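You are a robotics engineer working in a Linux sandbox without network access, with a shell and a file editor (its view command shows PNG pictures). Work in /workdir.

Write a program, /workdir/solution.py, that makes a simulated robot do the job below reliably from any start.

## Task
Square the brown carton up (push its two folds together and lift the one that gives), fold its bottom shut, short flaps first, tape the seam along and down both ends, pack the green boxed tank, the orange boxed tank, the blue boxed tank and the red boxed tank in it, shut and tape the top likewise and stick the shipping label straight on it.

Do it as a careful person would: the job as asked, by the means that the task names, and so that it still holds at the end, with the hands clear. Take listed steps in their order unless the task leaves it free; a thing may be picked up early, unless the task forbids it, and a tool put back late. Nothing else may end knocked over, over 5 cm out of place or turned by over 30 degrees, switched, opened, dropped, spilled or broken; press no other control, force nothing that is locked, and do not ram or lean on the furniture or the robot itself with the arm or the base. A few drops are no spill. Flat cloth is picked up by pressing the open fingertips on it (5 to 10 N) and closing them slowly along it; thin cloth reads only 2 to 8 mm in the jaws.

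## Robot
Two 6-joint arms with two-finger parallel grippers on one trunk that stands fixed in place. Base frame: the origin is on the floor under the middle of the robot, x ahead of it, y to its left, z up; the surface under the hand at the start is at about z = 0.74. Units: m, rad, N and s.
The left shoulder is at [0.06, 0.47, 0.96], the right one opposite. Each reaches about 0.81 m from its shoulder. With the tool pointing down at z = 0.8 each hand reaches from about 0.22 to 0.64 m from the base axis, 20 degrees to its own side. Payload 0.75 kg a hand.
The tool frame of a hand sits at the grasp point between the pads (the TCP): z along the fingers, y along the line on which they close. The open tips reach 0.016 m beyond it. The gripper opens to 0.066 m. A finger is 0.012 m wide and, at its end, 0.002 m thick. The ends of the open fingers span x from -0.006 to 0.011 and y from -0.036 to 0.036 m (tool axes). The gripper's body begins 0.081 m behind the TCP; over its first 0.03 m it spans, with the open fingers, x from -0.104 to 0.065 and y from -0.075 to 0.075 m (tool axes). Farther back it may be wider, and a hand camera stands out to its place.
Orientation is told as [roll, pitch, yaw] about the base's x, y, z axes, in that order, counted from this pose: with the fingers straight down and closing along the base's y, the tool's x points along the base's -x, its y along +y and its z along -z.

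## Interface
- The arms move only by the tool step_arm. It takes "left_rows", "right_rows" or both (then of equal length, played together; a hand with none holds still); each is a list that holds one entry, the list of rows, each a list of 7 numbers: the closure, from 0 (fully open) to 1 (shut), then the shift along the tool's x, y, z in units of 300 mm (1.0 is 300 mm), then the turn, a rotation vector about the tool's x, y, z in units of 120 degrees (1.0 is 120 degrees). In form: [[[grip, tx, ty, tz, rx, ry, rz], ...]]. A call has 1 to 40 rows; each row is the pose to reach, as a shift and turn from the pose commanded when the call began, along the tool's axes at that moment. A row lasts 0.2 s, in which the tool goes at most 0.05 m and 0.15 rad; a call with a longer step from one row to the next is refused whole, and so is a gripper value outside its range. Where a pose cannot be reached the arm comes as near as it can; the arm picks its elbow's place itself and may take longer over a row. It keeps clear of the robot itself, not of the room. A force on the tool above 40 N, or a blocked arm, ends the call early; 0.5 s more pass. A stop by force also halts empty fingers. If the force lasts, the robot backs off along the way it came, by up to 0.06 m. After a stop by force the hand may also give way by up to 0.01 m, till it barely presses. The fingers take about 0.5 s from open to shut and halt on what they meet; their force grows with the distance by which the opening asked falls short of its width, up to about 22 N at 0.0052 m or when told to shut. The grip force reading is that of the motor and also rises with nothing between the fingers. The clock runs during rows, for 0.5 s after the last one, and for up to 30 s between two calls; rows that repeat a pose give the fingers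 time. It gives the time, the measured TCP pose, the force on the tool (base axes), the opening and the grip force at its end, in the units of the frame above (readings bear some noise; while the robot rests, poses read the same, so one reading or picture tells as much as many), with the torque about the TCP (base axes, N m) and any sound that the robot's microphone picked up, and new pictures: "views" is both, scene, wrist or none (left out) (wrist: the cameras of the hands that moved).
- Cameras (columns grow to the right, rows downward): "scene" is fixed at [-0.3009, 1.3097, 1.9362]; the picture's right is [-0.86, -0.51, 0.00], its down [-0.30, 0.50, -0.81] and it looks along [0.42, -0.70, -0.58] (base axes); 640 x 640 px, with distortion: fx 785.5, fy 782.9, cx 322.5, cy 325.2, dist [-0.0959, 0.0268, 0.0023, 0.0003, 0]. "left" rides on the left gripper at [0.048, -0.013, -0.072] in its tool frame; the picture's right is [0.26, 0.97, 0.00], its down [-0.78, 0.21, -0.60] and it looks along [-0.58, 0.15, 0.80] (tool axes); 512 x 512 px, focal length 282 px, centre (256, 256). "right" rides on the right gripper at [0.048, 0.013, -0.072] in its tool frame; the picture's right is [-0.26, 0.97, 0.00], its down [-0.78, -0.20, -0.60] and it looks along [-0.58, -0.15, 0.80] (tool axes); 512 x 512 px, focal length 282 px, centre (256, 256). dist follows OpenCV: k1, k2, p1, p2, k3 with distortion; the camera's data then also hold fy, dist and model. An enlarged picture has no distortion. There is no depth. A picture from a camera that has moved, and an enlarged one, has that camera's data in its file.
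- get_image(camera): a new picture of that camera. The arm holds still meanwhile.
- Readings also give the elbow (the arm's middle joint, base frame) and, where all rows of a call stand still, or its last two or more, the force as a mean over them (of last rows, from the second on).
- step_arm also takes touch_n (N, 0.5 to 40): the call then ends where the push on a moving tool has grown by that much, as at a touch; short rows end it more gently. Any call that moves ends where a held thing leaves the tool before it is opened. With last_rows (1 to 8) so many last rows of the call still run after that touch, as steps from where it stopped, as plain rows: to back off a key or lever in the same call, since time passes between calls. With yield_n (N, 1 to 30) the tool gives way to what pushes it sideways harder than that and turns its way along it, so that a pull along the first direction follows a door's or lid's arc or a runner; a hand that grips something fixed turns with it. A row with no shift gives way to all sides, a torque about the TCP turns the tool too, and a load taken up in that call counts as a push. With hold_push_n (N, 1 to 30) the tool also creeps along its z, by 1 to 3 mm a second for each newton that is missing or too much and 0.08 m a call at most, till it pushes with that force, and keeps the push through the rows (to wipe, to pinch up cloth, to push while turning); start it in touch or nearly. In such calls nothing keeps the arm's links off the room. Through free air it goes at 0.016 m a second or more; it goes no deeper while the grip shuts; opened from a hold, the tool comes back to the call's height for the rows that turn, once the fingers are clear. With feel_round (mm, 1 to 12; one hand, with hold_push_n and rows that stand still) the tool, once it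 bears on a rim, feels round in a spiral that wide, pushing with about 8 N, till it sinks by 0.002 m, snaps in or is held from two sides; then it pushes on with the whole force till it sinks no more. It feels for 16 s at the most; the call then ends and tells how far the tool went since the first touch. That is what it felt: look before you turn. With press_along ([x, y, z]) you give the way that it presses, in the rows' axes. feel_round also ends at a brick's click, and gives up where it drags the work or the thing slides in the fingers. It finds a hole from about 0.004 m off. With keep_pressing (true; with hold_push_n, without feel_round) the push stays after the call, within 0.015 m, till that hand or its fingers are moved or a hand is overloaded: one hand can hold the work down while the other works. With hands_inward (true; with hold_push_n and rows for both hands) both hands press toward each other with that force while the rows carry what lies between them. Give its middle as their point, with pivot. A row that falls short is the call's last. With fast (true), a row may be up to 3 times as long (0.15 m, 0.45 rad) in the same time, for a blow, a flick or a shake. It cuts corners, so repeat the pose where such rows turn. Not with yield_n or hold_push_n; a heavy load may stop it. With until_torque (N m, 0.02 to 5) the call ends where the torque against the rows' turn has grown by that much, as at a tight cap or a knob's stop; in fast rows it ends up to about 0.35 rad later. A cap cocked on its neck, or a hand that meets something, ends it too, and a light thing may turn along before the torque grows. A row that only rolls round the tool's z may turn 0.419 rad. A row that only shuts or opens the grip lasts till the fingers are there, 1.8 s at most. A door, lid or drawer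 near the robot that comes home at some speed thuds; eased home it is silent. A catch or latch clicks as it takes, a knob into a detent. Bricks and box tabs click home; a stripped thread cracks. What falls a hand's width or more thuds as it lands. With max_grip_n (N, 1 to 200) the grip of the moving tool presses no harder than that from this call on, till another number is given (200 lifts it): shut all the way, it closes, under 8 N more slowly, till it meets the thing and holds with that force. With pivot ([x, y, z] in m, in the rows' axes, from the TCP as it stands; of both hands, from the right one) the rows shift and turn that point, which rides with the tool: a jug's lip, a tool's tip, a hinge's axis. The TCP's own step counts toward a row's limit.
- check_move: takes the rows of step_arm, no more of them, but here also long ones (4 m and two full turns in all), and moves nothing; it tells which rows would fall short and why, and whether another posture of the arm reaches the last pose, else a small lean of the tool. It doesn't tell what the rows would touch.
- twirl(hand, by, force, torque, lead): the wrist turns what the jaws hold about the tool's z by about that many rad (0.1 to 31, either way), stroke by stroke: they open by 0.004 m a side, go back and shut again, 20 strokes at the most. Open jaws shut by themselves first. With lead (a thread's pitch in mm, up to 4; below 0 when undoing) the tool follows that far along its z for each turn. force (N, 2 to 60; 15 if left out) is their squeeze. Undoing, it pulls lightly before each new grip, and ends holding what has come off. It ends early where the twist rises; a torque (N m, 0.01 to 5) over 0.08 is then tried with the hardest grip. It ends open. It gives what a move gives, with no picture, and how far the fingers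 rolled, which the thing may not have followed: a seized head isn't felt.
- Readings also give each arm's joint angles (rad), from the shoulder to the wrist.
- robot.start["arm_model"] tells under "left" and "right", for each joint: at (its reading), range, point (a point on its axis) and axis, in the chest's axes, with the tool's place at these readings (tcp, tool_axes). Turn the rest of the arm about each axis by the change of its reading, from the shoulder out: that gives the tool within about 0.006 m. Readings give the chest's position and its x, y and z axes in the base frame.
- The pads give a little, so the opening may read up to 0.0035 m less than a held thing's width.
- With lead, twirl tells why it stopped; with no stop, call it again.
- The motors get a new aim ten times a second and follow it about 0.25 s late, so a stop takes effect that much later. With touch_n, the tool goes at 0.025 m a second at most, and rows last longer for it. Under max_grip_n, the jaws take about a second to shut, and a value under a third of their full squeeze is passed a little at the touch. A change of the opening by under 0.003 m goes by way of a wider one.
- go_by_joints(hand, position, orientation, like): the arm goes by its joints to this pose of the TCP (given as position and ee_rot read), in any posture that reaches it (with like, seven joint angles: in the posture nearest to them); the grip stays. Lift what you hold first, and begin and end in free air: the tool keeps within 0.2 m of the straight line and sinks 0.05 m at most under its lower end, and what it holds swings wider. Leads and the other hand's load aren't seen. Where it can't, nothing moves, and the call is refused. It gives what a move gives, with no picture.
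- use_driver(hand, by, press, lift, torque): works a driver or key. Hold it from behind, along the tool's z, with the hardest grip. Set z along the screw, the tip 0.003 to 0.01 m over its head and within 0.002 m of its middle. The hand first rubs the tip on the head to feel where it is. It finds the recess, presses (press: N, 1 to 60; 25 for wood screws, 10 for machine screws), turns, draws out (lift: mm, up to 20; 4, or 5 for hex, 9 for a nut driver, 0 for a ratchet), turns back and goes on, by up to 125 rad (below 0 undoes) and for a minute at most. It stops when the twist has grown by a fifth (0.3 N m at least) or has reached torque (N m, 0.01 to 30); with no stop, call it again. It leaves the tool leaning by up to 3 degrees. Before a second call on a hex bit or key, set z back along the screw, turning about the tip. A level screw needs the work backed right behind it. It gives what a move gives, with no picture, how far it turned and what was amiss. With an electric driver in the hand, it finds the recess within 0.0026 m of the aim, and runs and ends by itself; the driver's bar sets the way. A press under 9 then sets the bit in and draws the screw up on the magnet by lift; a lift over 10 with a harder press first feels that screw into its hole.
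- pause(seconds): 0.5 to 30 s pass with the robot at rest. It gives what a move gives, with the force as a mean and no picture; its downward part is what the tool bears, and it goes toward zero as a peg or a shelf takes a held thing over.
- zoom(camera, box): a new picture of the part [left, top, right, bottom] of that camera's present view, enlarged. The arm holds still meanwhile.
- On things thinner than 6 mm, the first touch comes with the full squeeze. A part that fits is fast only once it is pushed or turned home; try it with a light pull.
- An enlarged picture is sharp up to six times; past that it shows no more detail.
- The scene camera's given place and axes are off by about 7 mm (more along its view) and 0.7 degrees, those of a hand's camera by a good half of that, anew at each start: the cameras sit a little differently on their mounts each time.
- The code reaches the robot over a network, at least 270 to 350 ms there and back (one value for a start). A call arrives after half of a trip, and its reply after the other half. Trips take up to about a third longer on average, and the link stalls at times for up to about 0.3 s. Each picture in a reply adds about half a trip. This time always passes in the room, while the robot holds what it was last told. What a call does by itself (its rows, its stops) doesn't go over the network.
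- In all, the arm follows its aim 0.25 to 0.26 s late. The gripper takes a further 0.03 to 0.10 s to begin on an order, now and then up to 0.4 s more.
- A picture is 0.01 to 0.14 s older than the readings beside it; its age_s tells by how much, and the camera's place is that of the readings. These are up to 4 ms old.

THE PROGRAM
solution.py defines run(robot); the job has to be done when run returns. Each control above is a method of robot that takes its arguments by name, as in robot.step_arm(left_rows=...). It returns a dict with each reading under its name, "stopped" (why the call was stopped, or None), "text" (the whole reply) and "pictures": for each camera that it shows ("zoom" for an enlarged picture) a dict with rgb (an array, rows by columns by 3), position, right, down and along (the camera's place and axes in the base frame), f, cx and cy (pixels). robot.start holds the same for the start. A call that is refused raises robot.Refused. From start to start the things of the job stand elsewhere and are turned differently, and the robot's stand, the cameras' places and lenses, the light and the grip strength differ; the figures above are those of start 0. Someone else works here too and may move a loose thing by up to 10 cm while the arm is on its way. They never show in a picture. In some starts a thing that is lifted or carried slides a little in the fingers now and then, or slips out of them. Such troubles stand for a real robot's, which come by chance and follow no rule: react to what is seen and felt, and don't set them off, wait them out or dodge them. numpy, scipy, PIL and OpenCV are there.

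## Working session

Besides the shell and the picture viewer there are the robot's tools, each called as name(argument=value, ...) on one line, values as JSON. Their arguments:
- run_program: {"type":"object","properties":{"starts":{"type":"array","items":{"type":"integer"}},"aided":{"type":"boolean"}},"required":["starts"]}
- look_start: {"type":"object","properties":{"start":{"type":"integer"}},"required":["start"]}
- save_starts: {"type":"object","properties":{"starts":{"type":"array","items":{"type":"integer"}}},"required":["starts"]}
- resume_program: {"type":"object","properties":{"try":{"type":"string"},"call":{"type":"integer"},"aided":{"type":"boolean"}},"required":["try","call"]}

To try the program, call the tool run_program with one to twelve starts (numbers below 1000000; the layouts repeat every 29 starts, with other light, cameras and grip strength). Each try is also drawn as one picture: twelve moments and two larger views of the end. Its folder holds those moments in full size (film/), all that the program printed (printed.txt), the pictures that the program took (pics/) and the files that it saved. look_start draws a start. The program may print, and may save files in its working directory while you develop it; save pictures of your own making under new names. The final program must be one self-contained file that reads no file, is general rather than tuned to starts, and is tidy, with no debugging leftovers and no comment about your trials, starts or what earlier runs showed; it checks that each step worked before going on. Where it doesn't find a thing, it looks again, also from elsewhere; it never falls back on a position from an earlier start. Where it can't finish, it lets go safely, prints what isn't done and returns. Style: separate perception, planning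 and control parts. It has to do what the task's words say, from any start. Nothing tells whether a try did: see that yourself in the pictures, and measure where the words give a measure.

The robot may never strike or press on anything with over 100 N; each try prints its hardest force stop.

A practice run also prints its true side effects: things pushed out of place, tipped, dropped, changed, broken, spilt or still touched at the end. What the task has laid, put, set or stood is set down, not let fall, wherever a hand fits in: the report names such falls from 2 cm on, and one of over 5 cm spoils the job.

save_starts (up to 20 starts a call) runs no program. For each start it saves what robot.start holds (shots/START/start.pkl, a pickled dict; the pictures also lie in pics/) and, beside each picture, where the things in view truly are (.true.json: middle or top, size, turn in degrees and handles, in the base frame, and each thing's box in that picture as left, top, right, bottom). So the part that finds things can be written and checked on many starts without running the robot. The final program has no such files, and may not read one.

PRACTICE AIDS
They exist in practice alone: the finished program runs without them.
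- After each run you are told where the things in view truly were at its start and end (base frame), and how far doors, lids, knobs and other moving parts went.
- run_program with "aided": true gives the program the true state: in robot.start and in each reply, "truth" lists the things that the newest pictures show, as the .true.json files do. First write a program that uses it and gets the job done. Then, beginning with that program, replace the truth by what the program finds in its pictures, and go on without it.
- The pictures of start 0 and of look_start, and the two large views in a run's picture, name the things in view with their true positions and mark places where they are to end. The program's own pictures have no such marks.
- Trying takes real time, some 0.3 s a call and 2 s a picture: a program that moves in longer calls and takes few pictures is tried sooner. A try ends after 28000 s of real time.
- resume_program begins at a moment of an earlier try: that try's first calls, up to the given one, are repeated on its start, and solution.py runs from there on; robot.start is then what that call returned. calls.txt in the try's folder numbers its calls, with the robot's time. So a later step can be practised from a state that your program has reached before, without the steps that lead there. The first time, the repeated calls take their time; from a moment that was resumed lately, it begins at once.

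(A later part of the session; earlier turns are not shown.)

```bash
cd /workdir && sed -n '421,$p' src/7_job.py
```

```text
    """Tape the upper seam, and once more if the tape shows a gap."""
    for _ in range(4):
        carton = bring_carton(bench, bench.work_spot).frame
        with recovering(bench):
            take_gun(bench)
            run_tape(bench, shifted(carton, OUTSIDE[2] * EZ))
            bench.flaps[:4] = 90
            bench.note_standing_carton(carton)
            put_gun_back(bench)
            if bench.seam_is_taped():
                return
    raise Trouble("the tape doesn't cover the seam")


def shut_flaps(bench):
    crease_short_flaps(bench)
    with recovering(bench):
        return fold_long_flaps(bench)
    return fold_long_flaps(bench)


def turn_over(bench):
    """Lift the carton between the fingertips and turn it end over end onto its taped bottom."""
    rig, start = bench.rig, bring_carton(bench, TURN_SPOT).frame
    end, dips = spot(PACK_SPOT, TABLE + OUTSIDE[2]), np.array([42, 50])

    def holds(frame, rise, tilt, roll=0, out=0.0):
        spin = about(apply(frame, rise * EZ), frame[:3, 0] * roll * DEG)
        return {hand: spin @ frame @ tip_at((side * (OUTSIDE[0] + out + 0.005 * sin(abs(dip))), 0, rise), pointing(90 + 90 * side, dip))
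                for (hand, side), dip in zip(SIDE.items(), tilt * dips * cos(roll))}

    rig.set_jaws(left=FULL_OPENING, right=0.012)
    bench.travel(holds(start, -0.011, 1, out=0.02))
    rig.move(holds(start, -0.011, 1), speed=0.04, push=inward(start[:3, 0], 3))
    rig.push(inward(start[:3, 0], 8))
    rig.move(paths([holds(start, rise, tilt) for rise, tilt in ((0.02, 1), (0.06, 0.6), (0.1, 0.2))]), speed=0.06, spin=0.3)
    rig.move(paths([holds(start, 0.1, 0.2, roll) for roll in range(10, 181, 10)]), speed=0.06, spin=0.5)
    high = shifted(start, 0.089 * EZ)
    rig.move(paths([holds(blend(high, end, share), 0.011, min(1, 0.2 + share), 180) for share in np.linspace(0.1, 1, 10)]),
             speed=0.06, spin=0.3)
    rig.move(holds(end, 0.009, 1, 180, 0.02), speed=0.05, push=NO_PUSH)
    bench.flaps = np.roll(bench.flaps, 4)
    bench.note_standing_carton(end)
    rig.set_jaws(right=FULL_OPENING)
    bench.find_carton()


def flare_long_flaps(bench, seen):
    """Bend the upper long flaps outward, both at once so that the carton stays put."""
    rig, behind = bench.rig, SHORT / 2 - FLAP * np.sin(seen.form[1 + LONG_FLAPS]) - 0.017
    rig.set_jaws(left=0, right=0)
    bench.travel(inside_long_flaps(seen.frame, behind, 0.1))
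    rig.move(paths([inside_long_flaps(seen.frame, *step) for step in ((behind, 0.068), ((0.09, 0.09), 0.061), ((0.122, 0.122), 0.055))]), speed=0.04)
    rig.wait(5)
    rig.move(paths([inside_long_flaps(seen.frame, (0.085, 0.085), z) for z in (0.07, 0.11)]), speed=0.06)
    rig.set_jaws(left=FULL_OPENING, right=FULL_OPENING)
    bench.flaps[LONG_FLAPS] = -16
    bench.note_standing_carton(seen.frame)


def take_tank(bench, paint, tumbled=False):
    """Take a tank with the left hand and lift it; one that has tumbled may lie on its side."""
    rig, options = bench.rig, {"swing": 1.47, "form": [0], "unsure": [0.006 * tumbled]}
    rig.set_jaws(left=FULL_OPENING)
    for _ in range(6):
        tool, grip = plan_tank_grasp(bench.places[paint], bench.blocks(paint)[1:])
        bench.travel({"left": shifted(tool, 0.07 * EZ)}, rest=1)
        seen = locate(tank_parts(paint), bench.places[paint], [rig.picture("left")], **options)
        seen = seen if seen.good else bench.find(paint, tank_parts(paint), ["left"], 52, 0.28, **options)
        tool = seen.frame @ inverse(bench.places[paint]) @ tool
        moved = np.any(np.greater(apart(seen.frame, bench.places[paint]), (0.012, 0.1)))
        bench.note(paint, seen.frame)
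        if not moved:
            break
    rig.move({"left": shifted(tool, 0.025 * EZ)}, speed=0.08)
    rig.settle("left")
    rig.move({"left": tool}, speed=0.04)
    rig.set_jaws(left=0)
    rig["left"].carry(paint, grip)
    bench.places[paint] = level(tool @ inverse(grip), TABLE + TANK[2] / 2)
    del bench.obstacles[paint]
    rig.shift({"left": 0.06 * EZ}, speed=0.08)


def set_tank_down(bench, place):
    rig, paint, tool = bench.rig, bench.rig["left"].held, place @ bench.rig["left"].grip
    bench.travel({"left": shifted(tool, 0.06 * EZ)})
    rig.settle("left")
    rig.move({"left": tool}, speed=0.05)
    rig["left"].carry(None)
    rig.set_jaws(left=FULL_OPENING)
    rig.shift({"left": 0.06 * EZ}, speed=0.1)
    bench.note(paint, place)


def clear_work_area(bench):
    """Set tanks that are in the way further to the left; if that isn't enough, all of them, the outer ones first."""
    places = bench.places
    corner = bench.edge, max(apply(places[paint], box(-TANK / 2, TANK / 2))[:, 1].max() for paint in TANK_PAINTS)
    flat = roomy_place(places["carton"], bench.edge, bench.blocks("carton")[1:])

    def further(paint):
        return plan_set_down(places[paint], corner, bench.blocks(paint)[1:])

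    chosen = [paint for paint in TANK_PAINTS if in_the_way(places[paint], flat)]
    if any(further(paint)[1, 3] < NEAREST_TANK for paint in chosen):
        chosen = TANK_PAINTS
    for paint in sorted(chosen, key=lambda paint: -places[paint][1, 3]):
        place = further(paint)
        if place is not places[paint]:
            with recovering(bench):
                take_tank(bench, paint)
                set_tank_down(bench, place)


def stow_tank(bench, y, roll):
    """Set the held tank down in the carton, or on what it meets there."""
    rig, arm = bench.rig, bench.rig["left"]
    way = way_into(bench.find_carton(["right"]).frame, arm.grip, y, roll)
    bench.travel({"left": way[0]})
    rig.move({"left": way[1:3]}, speed=0.08)
    if apart(arm.tool, arm.goal)[0] > 0.015:
        raise Trouble("the tank doesn't go into the carton")
    rig.settle("left")
    for share in (0.4, 0.7, 1):
        rig.move({"left": blend(way[2], way[3], share)}, speed=0.04)
        if arm.tool[2, 3] > arm.goal[2, 3] + 0.009:
            break
    arm.carry(None)
    rig.set_jaws(left=0.064 if roll else 0.058)
    rig.move({"left": way[2]}, speed=0.05)
    rig.move({"left": way[1::-1]}, speed=0.12)


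def pack_tank(bench, paint, berth):
    """Get a tank into the carton; after a setback, look for it there and then on the table."""
    for tumbled in (False, True, True, True):
        with recovering(bench):
            take_tank(bench, paint, tumbled)
            stow_tank(bench, *berth)
            return
        carton = bench.find_carton(["right"]).frame
        if shows_inside(paint, carton, bench.look(["left"], carton[:3, 3], 80, 0.3, azimuth=-90, spin=180)):
            return
        bench.note(paint, bench.find(paint, tank_parts(paint), ["left"], 55, 0.34, swing=1.47, form=[0], unsure=[0.006]).frame)
    raise Trouble(f"the {paint} tank can't be packed")


def pack(bench):
    """Stand the tanks side by side across the carton, the outer ones first."""
    flare_long_flaps(bench, bring_carton(bench, PACK_SPOT))
    bench.park("right")
    for paint, berth in zip(TANK_PAINTS, BERTHS):
        pack_tank(bench, paint, berth)


def shut_top(bench):
    bring_carton(bench, bench.work_spot)
    shut_flaps(bench)


def take_label(bench, place):
    """Pinch the label's free end and peel it off its feeder; returns the hand's swing."""
    rig = bench.rig
    for _ in range(3):
        label = bench.find("label", label_parts, ["right"], 60, 0.18, context=feeder_parts).frame
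        bench.note("label", label)
        swing, pitch = plan_pinch(label, place, bench.blocks("label", "carton"))
        bench.travel({"right": pinch(label, -0.075, 0, pitch, swing)}, opening={"right": 0.016})
        rig.settle("right")
        seen = locate(label_parts, label, [rig.picture("right")], radius=0.03)
        if seen.support > 0.5 and apart(seen.frame, label)[0] < 0.02:
            break
        rig.set_jaws(right=0.04)
    rig.move({"right": pinch(label, -0.045, 0, pitch, swing)}, speed=0.03)
    rig.settle("right")
    rig.set_jaws(right=0)
    rig.move({"right": [pinch(label, x, z, pitch, swing) for x, z in ((-0.05, 0.02), (-0.06, 0.06), (-0.07, 0.14))]}, speed=0.05)
    rig["right"].carry("label", pinch(np.eye(4), -0.045, 0, 0, swing))
    return swing


def aim_label(bench, top, swing):
    """Show the held label to the left camera; returns the place to aim at, allowing for how it has turned in the jaws."""
    rig, place = bench.rig, label_place(top)
    bench.travel({"right": pinch(place, -0.03, 0.09, 15, swing)})
    rig.settle("right")
    pictures = bench.look(["left"], apply(place, (0.01, 0, 0.07)), 58, 0.24, azimuth=yaw_of(top) / DEG - 90)
    expected = drooping(rig["right"].tool @ inverse(rig["right"].grip))
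    seen = fit(label_parts, expected, np.zeros(0), [0.004, 0.008, 0.002, 0.02, 0.05, 0.15], pictures, (28, 20, 14, 9, 5, 3, 2))
    if seen.count < 10:
        raise Trouble("the label isn't in the fingers")
    _, aside, _, _, _, yaw = offset_of(inverse(expected) @ seen.frame) * seen.good
    return place @ inverse(pose(aside * EY, turn(yaw * EZ)))


def lay_label(bench, top, aim, swing):
    """Lay the label on, far end first, and pat it down while the right hand draws out from under it."""
    rig = bench.rig
    rig.move({"right": [pinch(aim, *step, swing) for step in ((-0.03, 0.085, 15), (-0.032, 0.05, 15), (-0.044, 0.025, 20), (-0.048, 0.007, 28))]},
             speed=0.03)
    rig["right"].carry(None)

    def over(y, z):
        return holding_down(top, LABEL_PLACE[0], LABEL_PLACE[1] + y, z, 52)

    bench.travel({"left": over(0.04, 0.03)}, opening={"left": 0.04})
    for y in (0.045, 0.015, -0.01, -0.03, -0.048):
        rig.move({"left": [over(y, 0.012), over(y, 0)]}, speed=0.04)
        rig.push({"left": -8 * EZ})
        if y == 0.015:
            rig.set_jaws(right=0.006)
            rig.move({"right": pinch(aim, -0.08, 0.009, 28, swing)}, speed=0.02)
            rig.move({"right": pinch(aim, -0.14, 0.06, 28, swing)})
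        rig.shift({"left": 0.015 * EZ}, push=NO_PUSH)
    rig.move({"left": over(0, 0.05)})
    rig.set_jaws(left=FULL_OPENING, right=FULL_OPENING)


def stick_label(bench):
    for _ in range(3):
        top = shifted(bring_carton(bench, bench.work_spot).frame, OUTSIDE[2] * EZ)
        with recovering(bench):
            swing = take_label(bench, label_place(top))
            lay_label(bench, top, aim_label(bench, top, swing), swing)
            break
    place = bench.places["label"] = label_place(shifted(bench.find_carton().frame, OUTSIDE[2] * EZ))
    if apart(bench.find("label", label_parts, HANDS, 60, 0.3).frame, place)[1] > 10 * DEG:
        raise Trouble("the label isn't straight")


STEPS = (("finding the things", Bench.survey), ("squaring the carton up", square_up), ("folding the bottom shut", shut_flaps),
         ("taping the bottom", tape_seam), ("turning the carton over", turn_over), ("packing the tanks", pack),
         ("folding the top shut", shut_top), ("taping the top", tape_seam), ("sticking the label on", stick_label))


def run(robot):
    bench = Bench(robot)
    for done, (_, step) in enumerate(STEPS):
        try:
            step(bench)
        except (Trouble, robot.Refused) as trouble:
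            print(f"Stopped: {trouble}. Not done: {', '.join(name for name, _ in STEPS[done:])}.")
            with suppress(Trouble, robot.Refused):
                let_go(bench)
            break
    else:
        print("The carton is packed, taped and labelled.")
    with suppress(Trouble, robot.Refused):
        bench.park(*HANDS)
```

```bash
cd /workdir && ./mk.py 8 && ls runs | tail -3; cat mk.py; cat src/5_plans.py
```

```text
L_start7
L_start8
L_start9
#!/usr/bin/env python3
"""mk.py final | mk.py LAST [from=RUN:STEP] [shots=regex] [out=file] [extra=file]"""
import sys,glob,pickle,os
os.chdir('/workdir'); kw=dict(a.split('=',1) for a in sys.argv[2:]); F=sorted(glob.glob('src/*.py')); T=[open(f).read() for f in F]; s=''.join(T)
if sys.argv[1]!='final':
    R=None
    if 'from' in kw:
        run,step=kw['from'].split(':'); f=open(glob.glob(f'{run}/marks.pkl' if '/' in run else f'runs/{run}*/marks.pkl')[0],'rb')
        while (m:=pickle.load(f))['step']!=int(step): pass
        if 'at' in kw: m.update(n=int(kw['at']),mid=True)
        R=pickle.dumps(m); print('resume at call',m['n'])
    s+=open('exp/harness.py').read()+f"JOBLINE={''.join(T[:-1]).count(chr(10))}; ENDLINE={s.count(chr(10))}; LAST={sys.argv[1]}; SHOTS={kw.get('shots','')!r}; RESUME={R!r}\n"+(open(kw['extra']).read() if 'extra' in kw else '')
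open(kw.get('out','solution.py'),'w').write(s)


# ======================================================================
# Planning: the hands' poses on the things (angles in degrees)
# ======================================================================

TURN_SPOT = (0.405, -0.05, 168)    # the carton's x and y, and its seam's azimuth
PACK_SPOT = (0.42, -0.015, 178)
NEAREST_TANK = 0.19                # y from which on a tank leaves room for the carton at these spots
BERTHS = ((-0.082, -30), (0.082, 30), (-0.032, 0), (0.032, 0))    # y and roll with which the tanks are set down
LABEL_PLACE = (-0.036, -0.02)      # x and y on the shut carton
AT_FOLDS = (0.135, -0.297)         # y just outside the folds of the flat carton
PARKED = {hand: forward(hand, np.array([10 * side, -20, 100, 0, 90, 0]) * DEG) for hand, side in SIDE.items()}


def spot(place, height):
    x, y, azimuth = place
    return pose((x, y, height), turn(EZ * (azimuth - 90) * DEG))


def work_spot(edge, gun):
    """Where both hands reach all flaps, with the carton well on the table and clear of the lying gun."""
    return np.clip(edge + 0.08, 0.408, 0.423), np.clip(gun[1, 3] + 0.232, -0.065, -0.03), 137


def best_of(plan, *choices):
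    """The best plan over all combinations of choices; `plan` gives its merit first."""
    return max((plan(*choice) for choice in product(*choices)), key=lambda option: option[0])[1:]


def paths(steps):
    """From a list of poses by hand to lists by hand."""
    return {hand: [step[hand] for step in steps] for hand in steps[0]}


def inward(to_left, force):
    return {hand: -side * force * to_left for hand, side in SIDE.items()}


def on_flat(frame, ys, zs, right_dip=80):
    """Both hands steep on the middle line of the lying carton, with the inner edges of their tips at these y and z."""
    return {"left": frame @ tip_at((0, ys[0], zs[0]), pointing(-90, 72, 180), 1),
            "right": frame @ tip_at((0, ys[1], zs[1]), pointing(90, right_dip), -1)}


def between_tips(frame, left, right):
    """The lying carton's frame once it has slid along with the fingertips at its folds."""
    left, right = apply(inverse(frame), [left, right])
    return frame @ pose(((left[0] + right[0]) / 2, left[1] - 0.137, 0))


def lifting_fold(frame, heights, angle, slack=0.0):
    """The left hand stops the lower fold while the right one has the other fold raised to this angle."""
    y, z = -0.118 - slack - 0.163 * cos(angle) - BOARD * sin(angle), 0.161 * sin(angle) - 0.004
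    off_table = np.interp(angle, (15, 55), (0.0005, 0.005))
    return on_flat(frame, (0.135, y), (heights[0] + off_table, heights[1] + z), 76)


def diagonal(angle):
    """Length of the line between the two folds of the carton opened so far, and its angle with a long wall."""
    along, across = LONG + SHORT * cos(angle), SHORT * sin(angle)
    return np.hypot(along, across), np.arctan2(across, along) / DEG


def cradles(frame, middle, angle, slope, dips, gaps, backs=(0, 0)):
    """Each hand has one fold between its open fingertips; the line between the folds has this middle and slope."""
    span, inner = diagonal(angle)
    tools = {}
    for (hand, side), dip, gap, back in zip(SIDE.items(), dips, gaps, backs):
        upper, lower = (angle - inner + slope, inner - slope)[::side]
        over, under = np.tan(min(89, upper + dip) * DEG), np.tan(max(0, lower - dip) * DEG)
        fold = middle + side * (span / 2 + BOARD + back) * np.array([0, cos(slope), -sin(slope)])
        rotation, depth = pointing(-90 * side, dip, -90 * side), gap / (over + under)
        upward = rotation[:, 1] * np.sign(rotation[2, 1])
        tools[hand] = frame @ tip_at(fold + depth * rotation[:, 2] + (gap / 2 - depth * under) * upward, rotation)
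    return tools


def lying_cradles(frame, angle, backs=(0, 0)):
    span, inner = diagonal(angle)
    middle = np.array([0, 0.13 - span / 2 * cos(inner), 0.001 + span / 2 * sin(inner)])
    return cradles(frame, middle, angle, inner, (max(58, 86 - angle), 70), (FULL_OPENING,) * 2, backs)


def rocked_cradles(frame, angle, dip, gaps):
    """The carton rests on its lower corner with both folds at one height."""
    return cradles(frame, np.array([0, -0.08, 0.008 + LONG * sin(diagonal(angle)[1])]), angle, 0, (dip, dip), gaps)


def rolled_cradles(middle, angle, roll, back=0.0):
    """The carton hangs by its folds, rolled about the line between them, which is the y axis of `middle`."""
    dips = 15 * cos(roll) + np.array([-0.6, 1]) * (angle / 2 - diagonal(angle)[1]) * sin(roll)
    tools = cradles(middle @ about(0 * EZ, roll * DEG * EY), 0 * EZ, angle, 0, dips, (FULL_OPENING,) * 2, (back, back))
    return {hand: tool @ about(TIP, -EY * 20 * DEG * sin(roll)) for hand, tool in tools.items()}


def squaring_room():
    """Points on the rim of the flat carton, and on the fingers that open it."""
    rim = [(x, y, 0.003) for x in np.linspace(-0.13, 0.13, 9) for y in (0.128, 0.05, -0.288)]
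    tools = [*on_flat(np.eye(4), AT_FOLDS, (0, 0)).values()]
    tools += [lying_cradles(pose(x * EX), 25, (0.003, 0))["left"] for x in (0.005, 0.02)]
    fingers = [apply(tool, corners[8::3]) for tool in tools
               for length in (0, 0.02, 0.04, 0.055) for _, corners in finger_parts(FULL_OPENING, length)]
    return np.array(rim), np.vstack(fingers)


def roomy_place(frame, edge, blocks):
    """Where near its present place the flat carton leaves most room for the fingers at its folds."""
    options = np.array([(x, frame[1, 3] + y, yaw) for x in np.arange(max(edge + 0.09, 0.4), 0.49, 0.01)
                        for y in np.arange(-0.08, 0.141, 0.005) for yaw in (-0.1, -0.05, 0, 0.05, 0.1)])
    places = [pose((x, y, TABLE), turn(yaw * EZ)) for x, y, yaw in options]

    def lack(points):
        gaps = gaps_to(np.vstack([apply(place, points) for place in places])[:, None], 0, blocks).min(axis=1)
        return np.maximum(0.012 - gaps, 0).reshape(len(places), -1)

    rim, fingers = map(lack, squaring_room())
    off_middle = np.abs(options - (0.44, np.clip(frame[1, 3], 0.02, 0.08), 0))
    return places[np.argmin(8 * rim.max(axis=1) + 0.1 * (rim.sum(axis=1) + fingers.sum(axis=1)) + off_middle @ (0.05, 0.03, 0.04))]


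def in_the_way(tank, flat):
    """Whether a tank lies too near where the flat carton is opened or the standing one is worked on."""
    fingers = apply(flat, squaring_room()[1])
    return tank[1, 3] < NEAREST_TANK or gaps_to(fingers[None], 0, [block(-TANK / 2, TANK / 2, tank)]).min() < 0.004


def on_wall(frame, hold, out=0.0, rise=0.0):
    """Both fingertips on a wall of the standing carton; hold: the wall's azimuth, the hand's dip and its lean to the side."""
    azimuth, dip, lean = hold
    normal = heading(azimuth * DEG)
    rotation = turn(normal * lean * DEG) @ pointing(azimuth + 180, dip)
    return frame @ tip_at(normal * (OUTSIDE + out) + (0.008 + rise) * EZ, rotation, -1)


def plan_shift(start, end, blocks, flaps):
    """The two hands' holds on opposite walls with which the carton is best slid between two places."""
    def one(hand, *hold):
        tools = [on_wall(blend(start, end, share), hold, out) for share, out in ((0, 0.02), (0, 0), (0.5, 0), (1, 0), (1, 0.02))]
        return (min(comfort(hand, tools), 10 * clearance(hand, tools, FULL_OPENING, blocks), 0.15) - 0.001 * (abs(hold[2]) - hold[1])
                + 3 * min(clearance(hand, tools[:2], FULL_OPENING, flaps), 0.004)), hold

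    def both(azimuth):
        merits, holds = zip(*(max(one(hand, azimuth + 90 - 90 * side, dip, lean) for dip in (20, 32, 44) for lean in range(-60, 61, 20))
                              for hand, side in SIDE.items()))
        return min(merits), *holds
    return dict(zip(HANDS, best_of(both, (0, 90))))


def on_short_flaps(rim, angle, lift=0.0):
    """The fingertips on the two short flaps, bent so far. The right hand comes from the side where its flap faces away."""
    tools = {}
    for hand, side in SIDE.items():
        radius, rotation, off = np.interp(angle, (45, 126), (0.055, 0.046)), pointing(-90 * side, 48), 0.0055 + lift
        if faces_away(rim) and side < 0:
            radius, rotation = 0.056, pointing(0, np.interp(angle, (0, 85), (62, 78)))
        place = (0.002, side * (LONG / 2 - radius * sin(angle) + off * cos(angle)), radius * cos(angle) + off * sin(angle))
        tools[hand] = rim @ tip_at(place, rotation)
    return tools


def faces_away(rim):
    return rim[0, 1] < -0.3


def over_seam(rim, x, z, dip=78):
    """The right hand steep over the middle of the carton."""
    return rim @ tip_at((x, 0, z), pointing(0, dip))


def by_long_flap(hand, rim, x, z, dip):
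    """A hand reaching in flat over the long wall on its own side."""
    side = SIDE[hand]
    return rim @ tip_at((side * x, 0.05 if side > 0 else -0.02, z), pointing(190 if side > 0 else 22, dip, 180), -1)


def on_long_edge(hand, rim, angle, lift=0.0):
    """The underside of the shut fingers bears on the edge of a long flap that is bent so far."""
    return by_long_flap(hand, rim, 0.062 - 0.074 * sin(angle), np.interp(angle, (10, 40, 50), (0.001, 0.001, 0.0065))
                        + 0.081 * cos(angle) + lift, np.interp(angle, (0, 40, 90), (6, 10, 21)))


def onto_long_edge(hand, rim, angle):
    """The way from outside onto the edge of a long flap that stands at this angle, and on till it leans in."""
    x, z = 0.061 - 0.074 * sin(angle), 0.013 + 0.081 * cos(angle)
    return ([by_long_flap(hand, rim, x + 0.05, 0.1, 10), by_long_flap(hand, rim, x, z, 6)]
            + [on_long_edge(hand, rim, bend) for bend in np.linspace(angle + 7, max(angle + 7, 16), 4)])


def on_long_face(rim, angle, lift=0.0):
    """The left fingertips on the face of their long flap."""
    off = 0.004 + lift
    return by_long_flap("left", rim, SHORT / 2 - 0.05 * sin(angle) + off * cos(angle), 0.0035 + 0.05 * cos(angle) + off * sin(angle), 32)


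def holding_down(top, x, y, z, dip=60, azimuth=-90):
    """The left fingertips on the shut carton."""
    return top @ tip_at((x, y, z), pointing(azimuth, dip), 1)


def gun_grip(dip):
    return tip_at(GUN_NECK, pointing(0, dip, 180))


def gun_rotation(azimuth, handle):
    """The upright gun, set to run along an azimuth with its handle so far above that direction."""
    ahead = heading(azimuth * DEG)
    return axes(np.cross(EZ, ahead), x=-(cos(handle) * ahead + sin(handle) * EZ))


def gun_on(top, y, z, handle):
    """The gun with its roller in the plane of the seam."""
    rotation = gun_rotation(90, handle)
    return top @ pose((0, y, z) - rotation @ ROLLER, rotation)


def within_reach(gun, grip, way):
    """The right hand's pose for a pose of the gun, which is swung this way round its roller if the arm is too short."""
    for swing in range(12):
        tool = about(apply(gun, ROLLER), way * swing * DEG * EZ) @ gun @ grip
        (q, _), spare = postures("right", tool)
        if spare > 0.014 and joint_room(q) > 0.09:
            break
    return tool


def gun_raising(lying, swivel):
    """Poses of the gun as it is swivelled, tipped and rolled upright, its nose on the table, so that it doesn't sag in the jaws."""
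    hull = np.vstack([drum(ROLLER, ROLLER_RADIUS, (-0.029, 0.027)), drum(ROLL, ROLL_RADIUS, (-0.026, 0.025)),
                      box((-0.041, -0.034, -0.029), (0, 0.021, -0.027))])
    swivelled = shifted(lying @ about(ROLLER, swivel * DEG * EZ), 0.012 * EY)
    tipped, upright = swivelled @ about(GUN_NECK, 14 * DEG * EY), pose(rotation=gun_rotation(180, 80))
    poses = [swivelled]
    for share in np.linspace(0, 1, 11):
        rotation = blend(tipped, upright, share)[:3, :3]
        frame = pose(apply(swivelled, GUN_NECK) - rotation @ GUN_NECK + share * np.array([0.6 - lying[0, 3], 0.06, 0]) / 2, rotation)
        frame[2, 3] += TABLE + 0.001 - apply(frame, hull)[:, 2].min() + 0.2 * max(0, share - 0.65)
        poses.append(frame)
    return poses


def plan_gun_grasp(lying, dips=(59, 56, 52)):
    """The grip's dip and the hand's way down to the handle and up with the gun, such that the wrist can follow."""
    def plan(dip, cant, skew, swivel):
        tool = lying @ about(GUN_NECK * (1, 1, 0), np.array([cant, 0, skew]) * DEG) @ gun_grip(dip)
        way = [shifted(tool, 0.055 * EZ), tool] + [frame @ gun_grip(dip) for frame in gun_raising(lying, skew + swivel)]
        return min(comfort("right", way), 0.1) - np.abs([dip - 59, cant, skew, swivel]) @ (0.008, 0.004, 0.003, 0.0005), dip, way
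    return best_of(plan, dips, (0, -4, 4), (0, -6, -12, -18), (0, -12))


def tank_grip(lean=28, skew=0):
    """The tool in a tank's frame: leaning along it, so that the hand fits between the long flaps."""
    return tip_at((0.027, 0, TANK[2] / 2 - 0.016), pointing(skew, 90 - lean))


def plan_tank_grasp(tank, blocks):
    """The tank's frame, turned the way in which the left hand takes it best, and the grip."""
    def merit(frame, lean, skew):
        tools = [shifted(frame @ tank_grip(lean, skew), z * EZ) for z in (0.07, 0)]
        return (min(comfort("left", tools), 0.2) + 10 * min(clearance("left", tools, FULL_OPENING, blocks), 0.005)
                - 0.006 * (abs(lean - 28) + abs(skew)))
    options = [(tank @ pose(rotation=turn(half * np.pi * EZ)), lean, skew)
               for half in (0, 1) for lean in (28, 22, 34) for skew in (0, -8, 8, -15, 15)]
    frame, lean, skew = max(options, key=lambda option: merit(*option))
    return frame @ tank_grip(lean, skew), tank_grip(lean)


def plan_set_down(start, corner, blocks):
    """A free place for a tank, as far left as the table's near left corner allows."""
    places = np.array([pose((x, y, start[2, 3]), rotation) for rotation in (turn(yaw * DEG * EZ) for yaw in range(-120, 60, 15))
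                       for x in corner[0] + np.arange(0.04, 0.32, 0.01) for y in np.arange(start[1, 3], corner[1], 0.01)])
    footprint = np.array([(x, y, 0, 1) for x in np.linspace(-0.075, 0.075, 9) for y in np.linspace(-0.046, 0.046, 5)])
    points = (places @ footprint.T).transpose(0, 2, 1)[..., :3]
    low, high = points.min(axis=1), points.max(axis=1)
    free = (gaps_to(points, 0.004, blocks).min(axis=1) > 0) & (low[:, 0] > corner[0]) & (high[:, 1] < corner[1] + 0.025)
    free &= low[:, 1] > (footprint @ start.T)[:, 1].min() + 0.008
    cost = 0.1 * np.linalg.norm(places[:, :3, 3] - start[:3, 3], axis=1) - low[:, 1]
    for place in places[free][np.argsort(cost[free])[:200]]:
        tools = [shifted(place @ tank_grip(), z * EZ) for z in (0.07, 0)]
        if comfort("left", tools) > 0.2 and clearance("left", tools, FULL_OPENING, blocks) > 0:
            return place
    return start


def inside_long_flaps(carton, xs, z):
    """The shut fingers of both hands behind their long flaps, so far from the seam and so high over the hinges."""
    return {hand: carton @ tip_at((side * x, 0, LONG_HINGE + z), pointing(90 + 90 * side, 70, 180))
            for (hand, side), x in zip(SIDE.items(), xs)}


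def way_into(carton, grip, y, roll):
    """The left hand's way down to stand a tank across the carton. Near its ends the hand is rolled toward the middle."""
    tools = []
    for height, inset, dip in ((0.205, 0.035, 50), (0.11, 0.025, 62), (0.052, 0.025, 62), (-0.001, 0, 62)):
        tool = tip_at((-0.04, 0, 0), turn(roll * DEG * EX) @ pointing(180, dip))
        corners = apply(tool @ inverse(grip), box(-TANK / 2, TANK / 2))
        offset = 0, y - inset * np.sign(roll) - corners[:, 1].mean(), height - SHORT_HINGE - corners[:, 2].min()
        tools.append(carton @ shifted(tool, offset))
    return tools


def pinch(label, x, z, pitch, swing):
    """The right jaws at the free end of a label, one over the other."""
    return label @ pose((x, 0, z), turn(EY * pitch * DEG)) @ tip_at(np.zeros(3), pointing(swing, 0, -90))


def drooping(label):
    """The pose that a label takes when it is held by its end."""
    return label @ about(-0.05 * EX, 13 * DEG * EY)


def label_place(top):
    return top @ pose((*LABEL_PLACE, 0), turn(EZ * 90 * DEG))


def plan_pinch(label, place, blocks):
    """The swing and pitch with which the right hand both takes the label and lays it best."""
    def merit(swing, pitch):
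        taking = [pinch(label, x, z, pitch, swing) for x, z in ((-0.075, 0), (-0.045, 0), (-0.06, 0.1))]
        laying = [pinch(place, -0.04, z, tilt, swing) for z, tilt in ((0.09, 15), (0.007, 28))]
        return (min(comfort("right", taking), comfort("right", laying), 0.2) - 0.004 * (pitch - 25) - 0.001 * abs(swing + 35)
                + 10 * min(clearance("right", taking[:2], 0.016, blocks), 0.008))
    return max(((swing, pitch) for swing in range(-65, 11, 10) for pitch in (25, 30, 35, 40)), key=lambda option: merit(*option))
```

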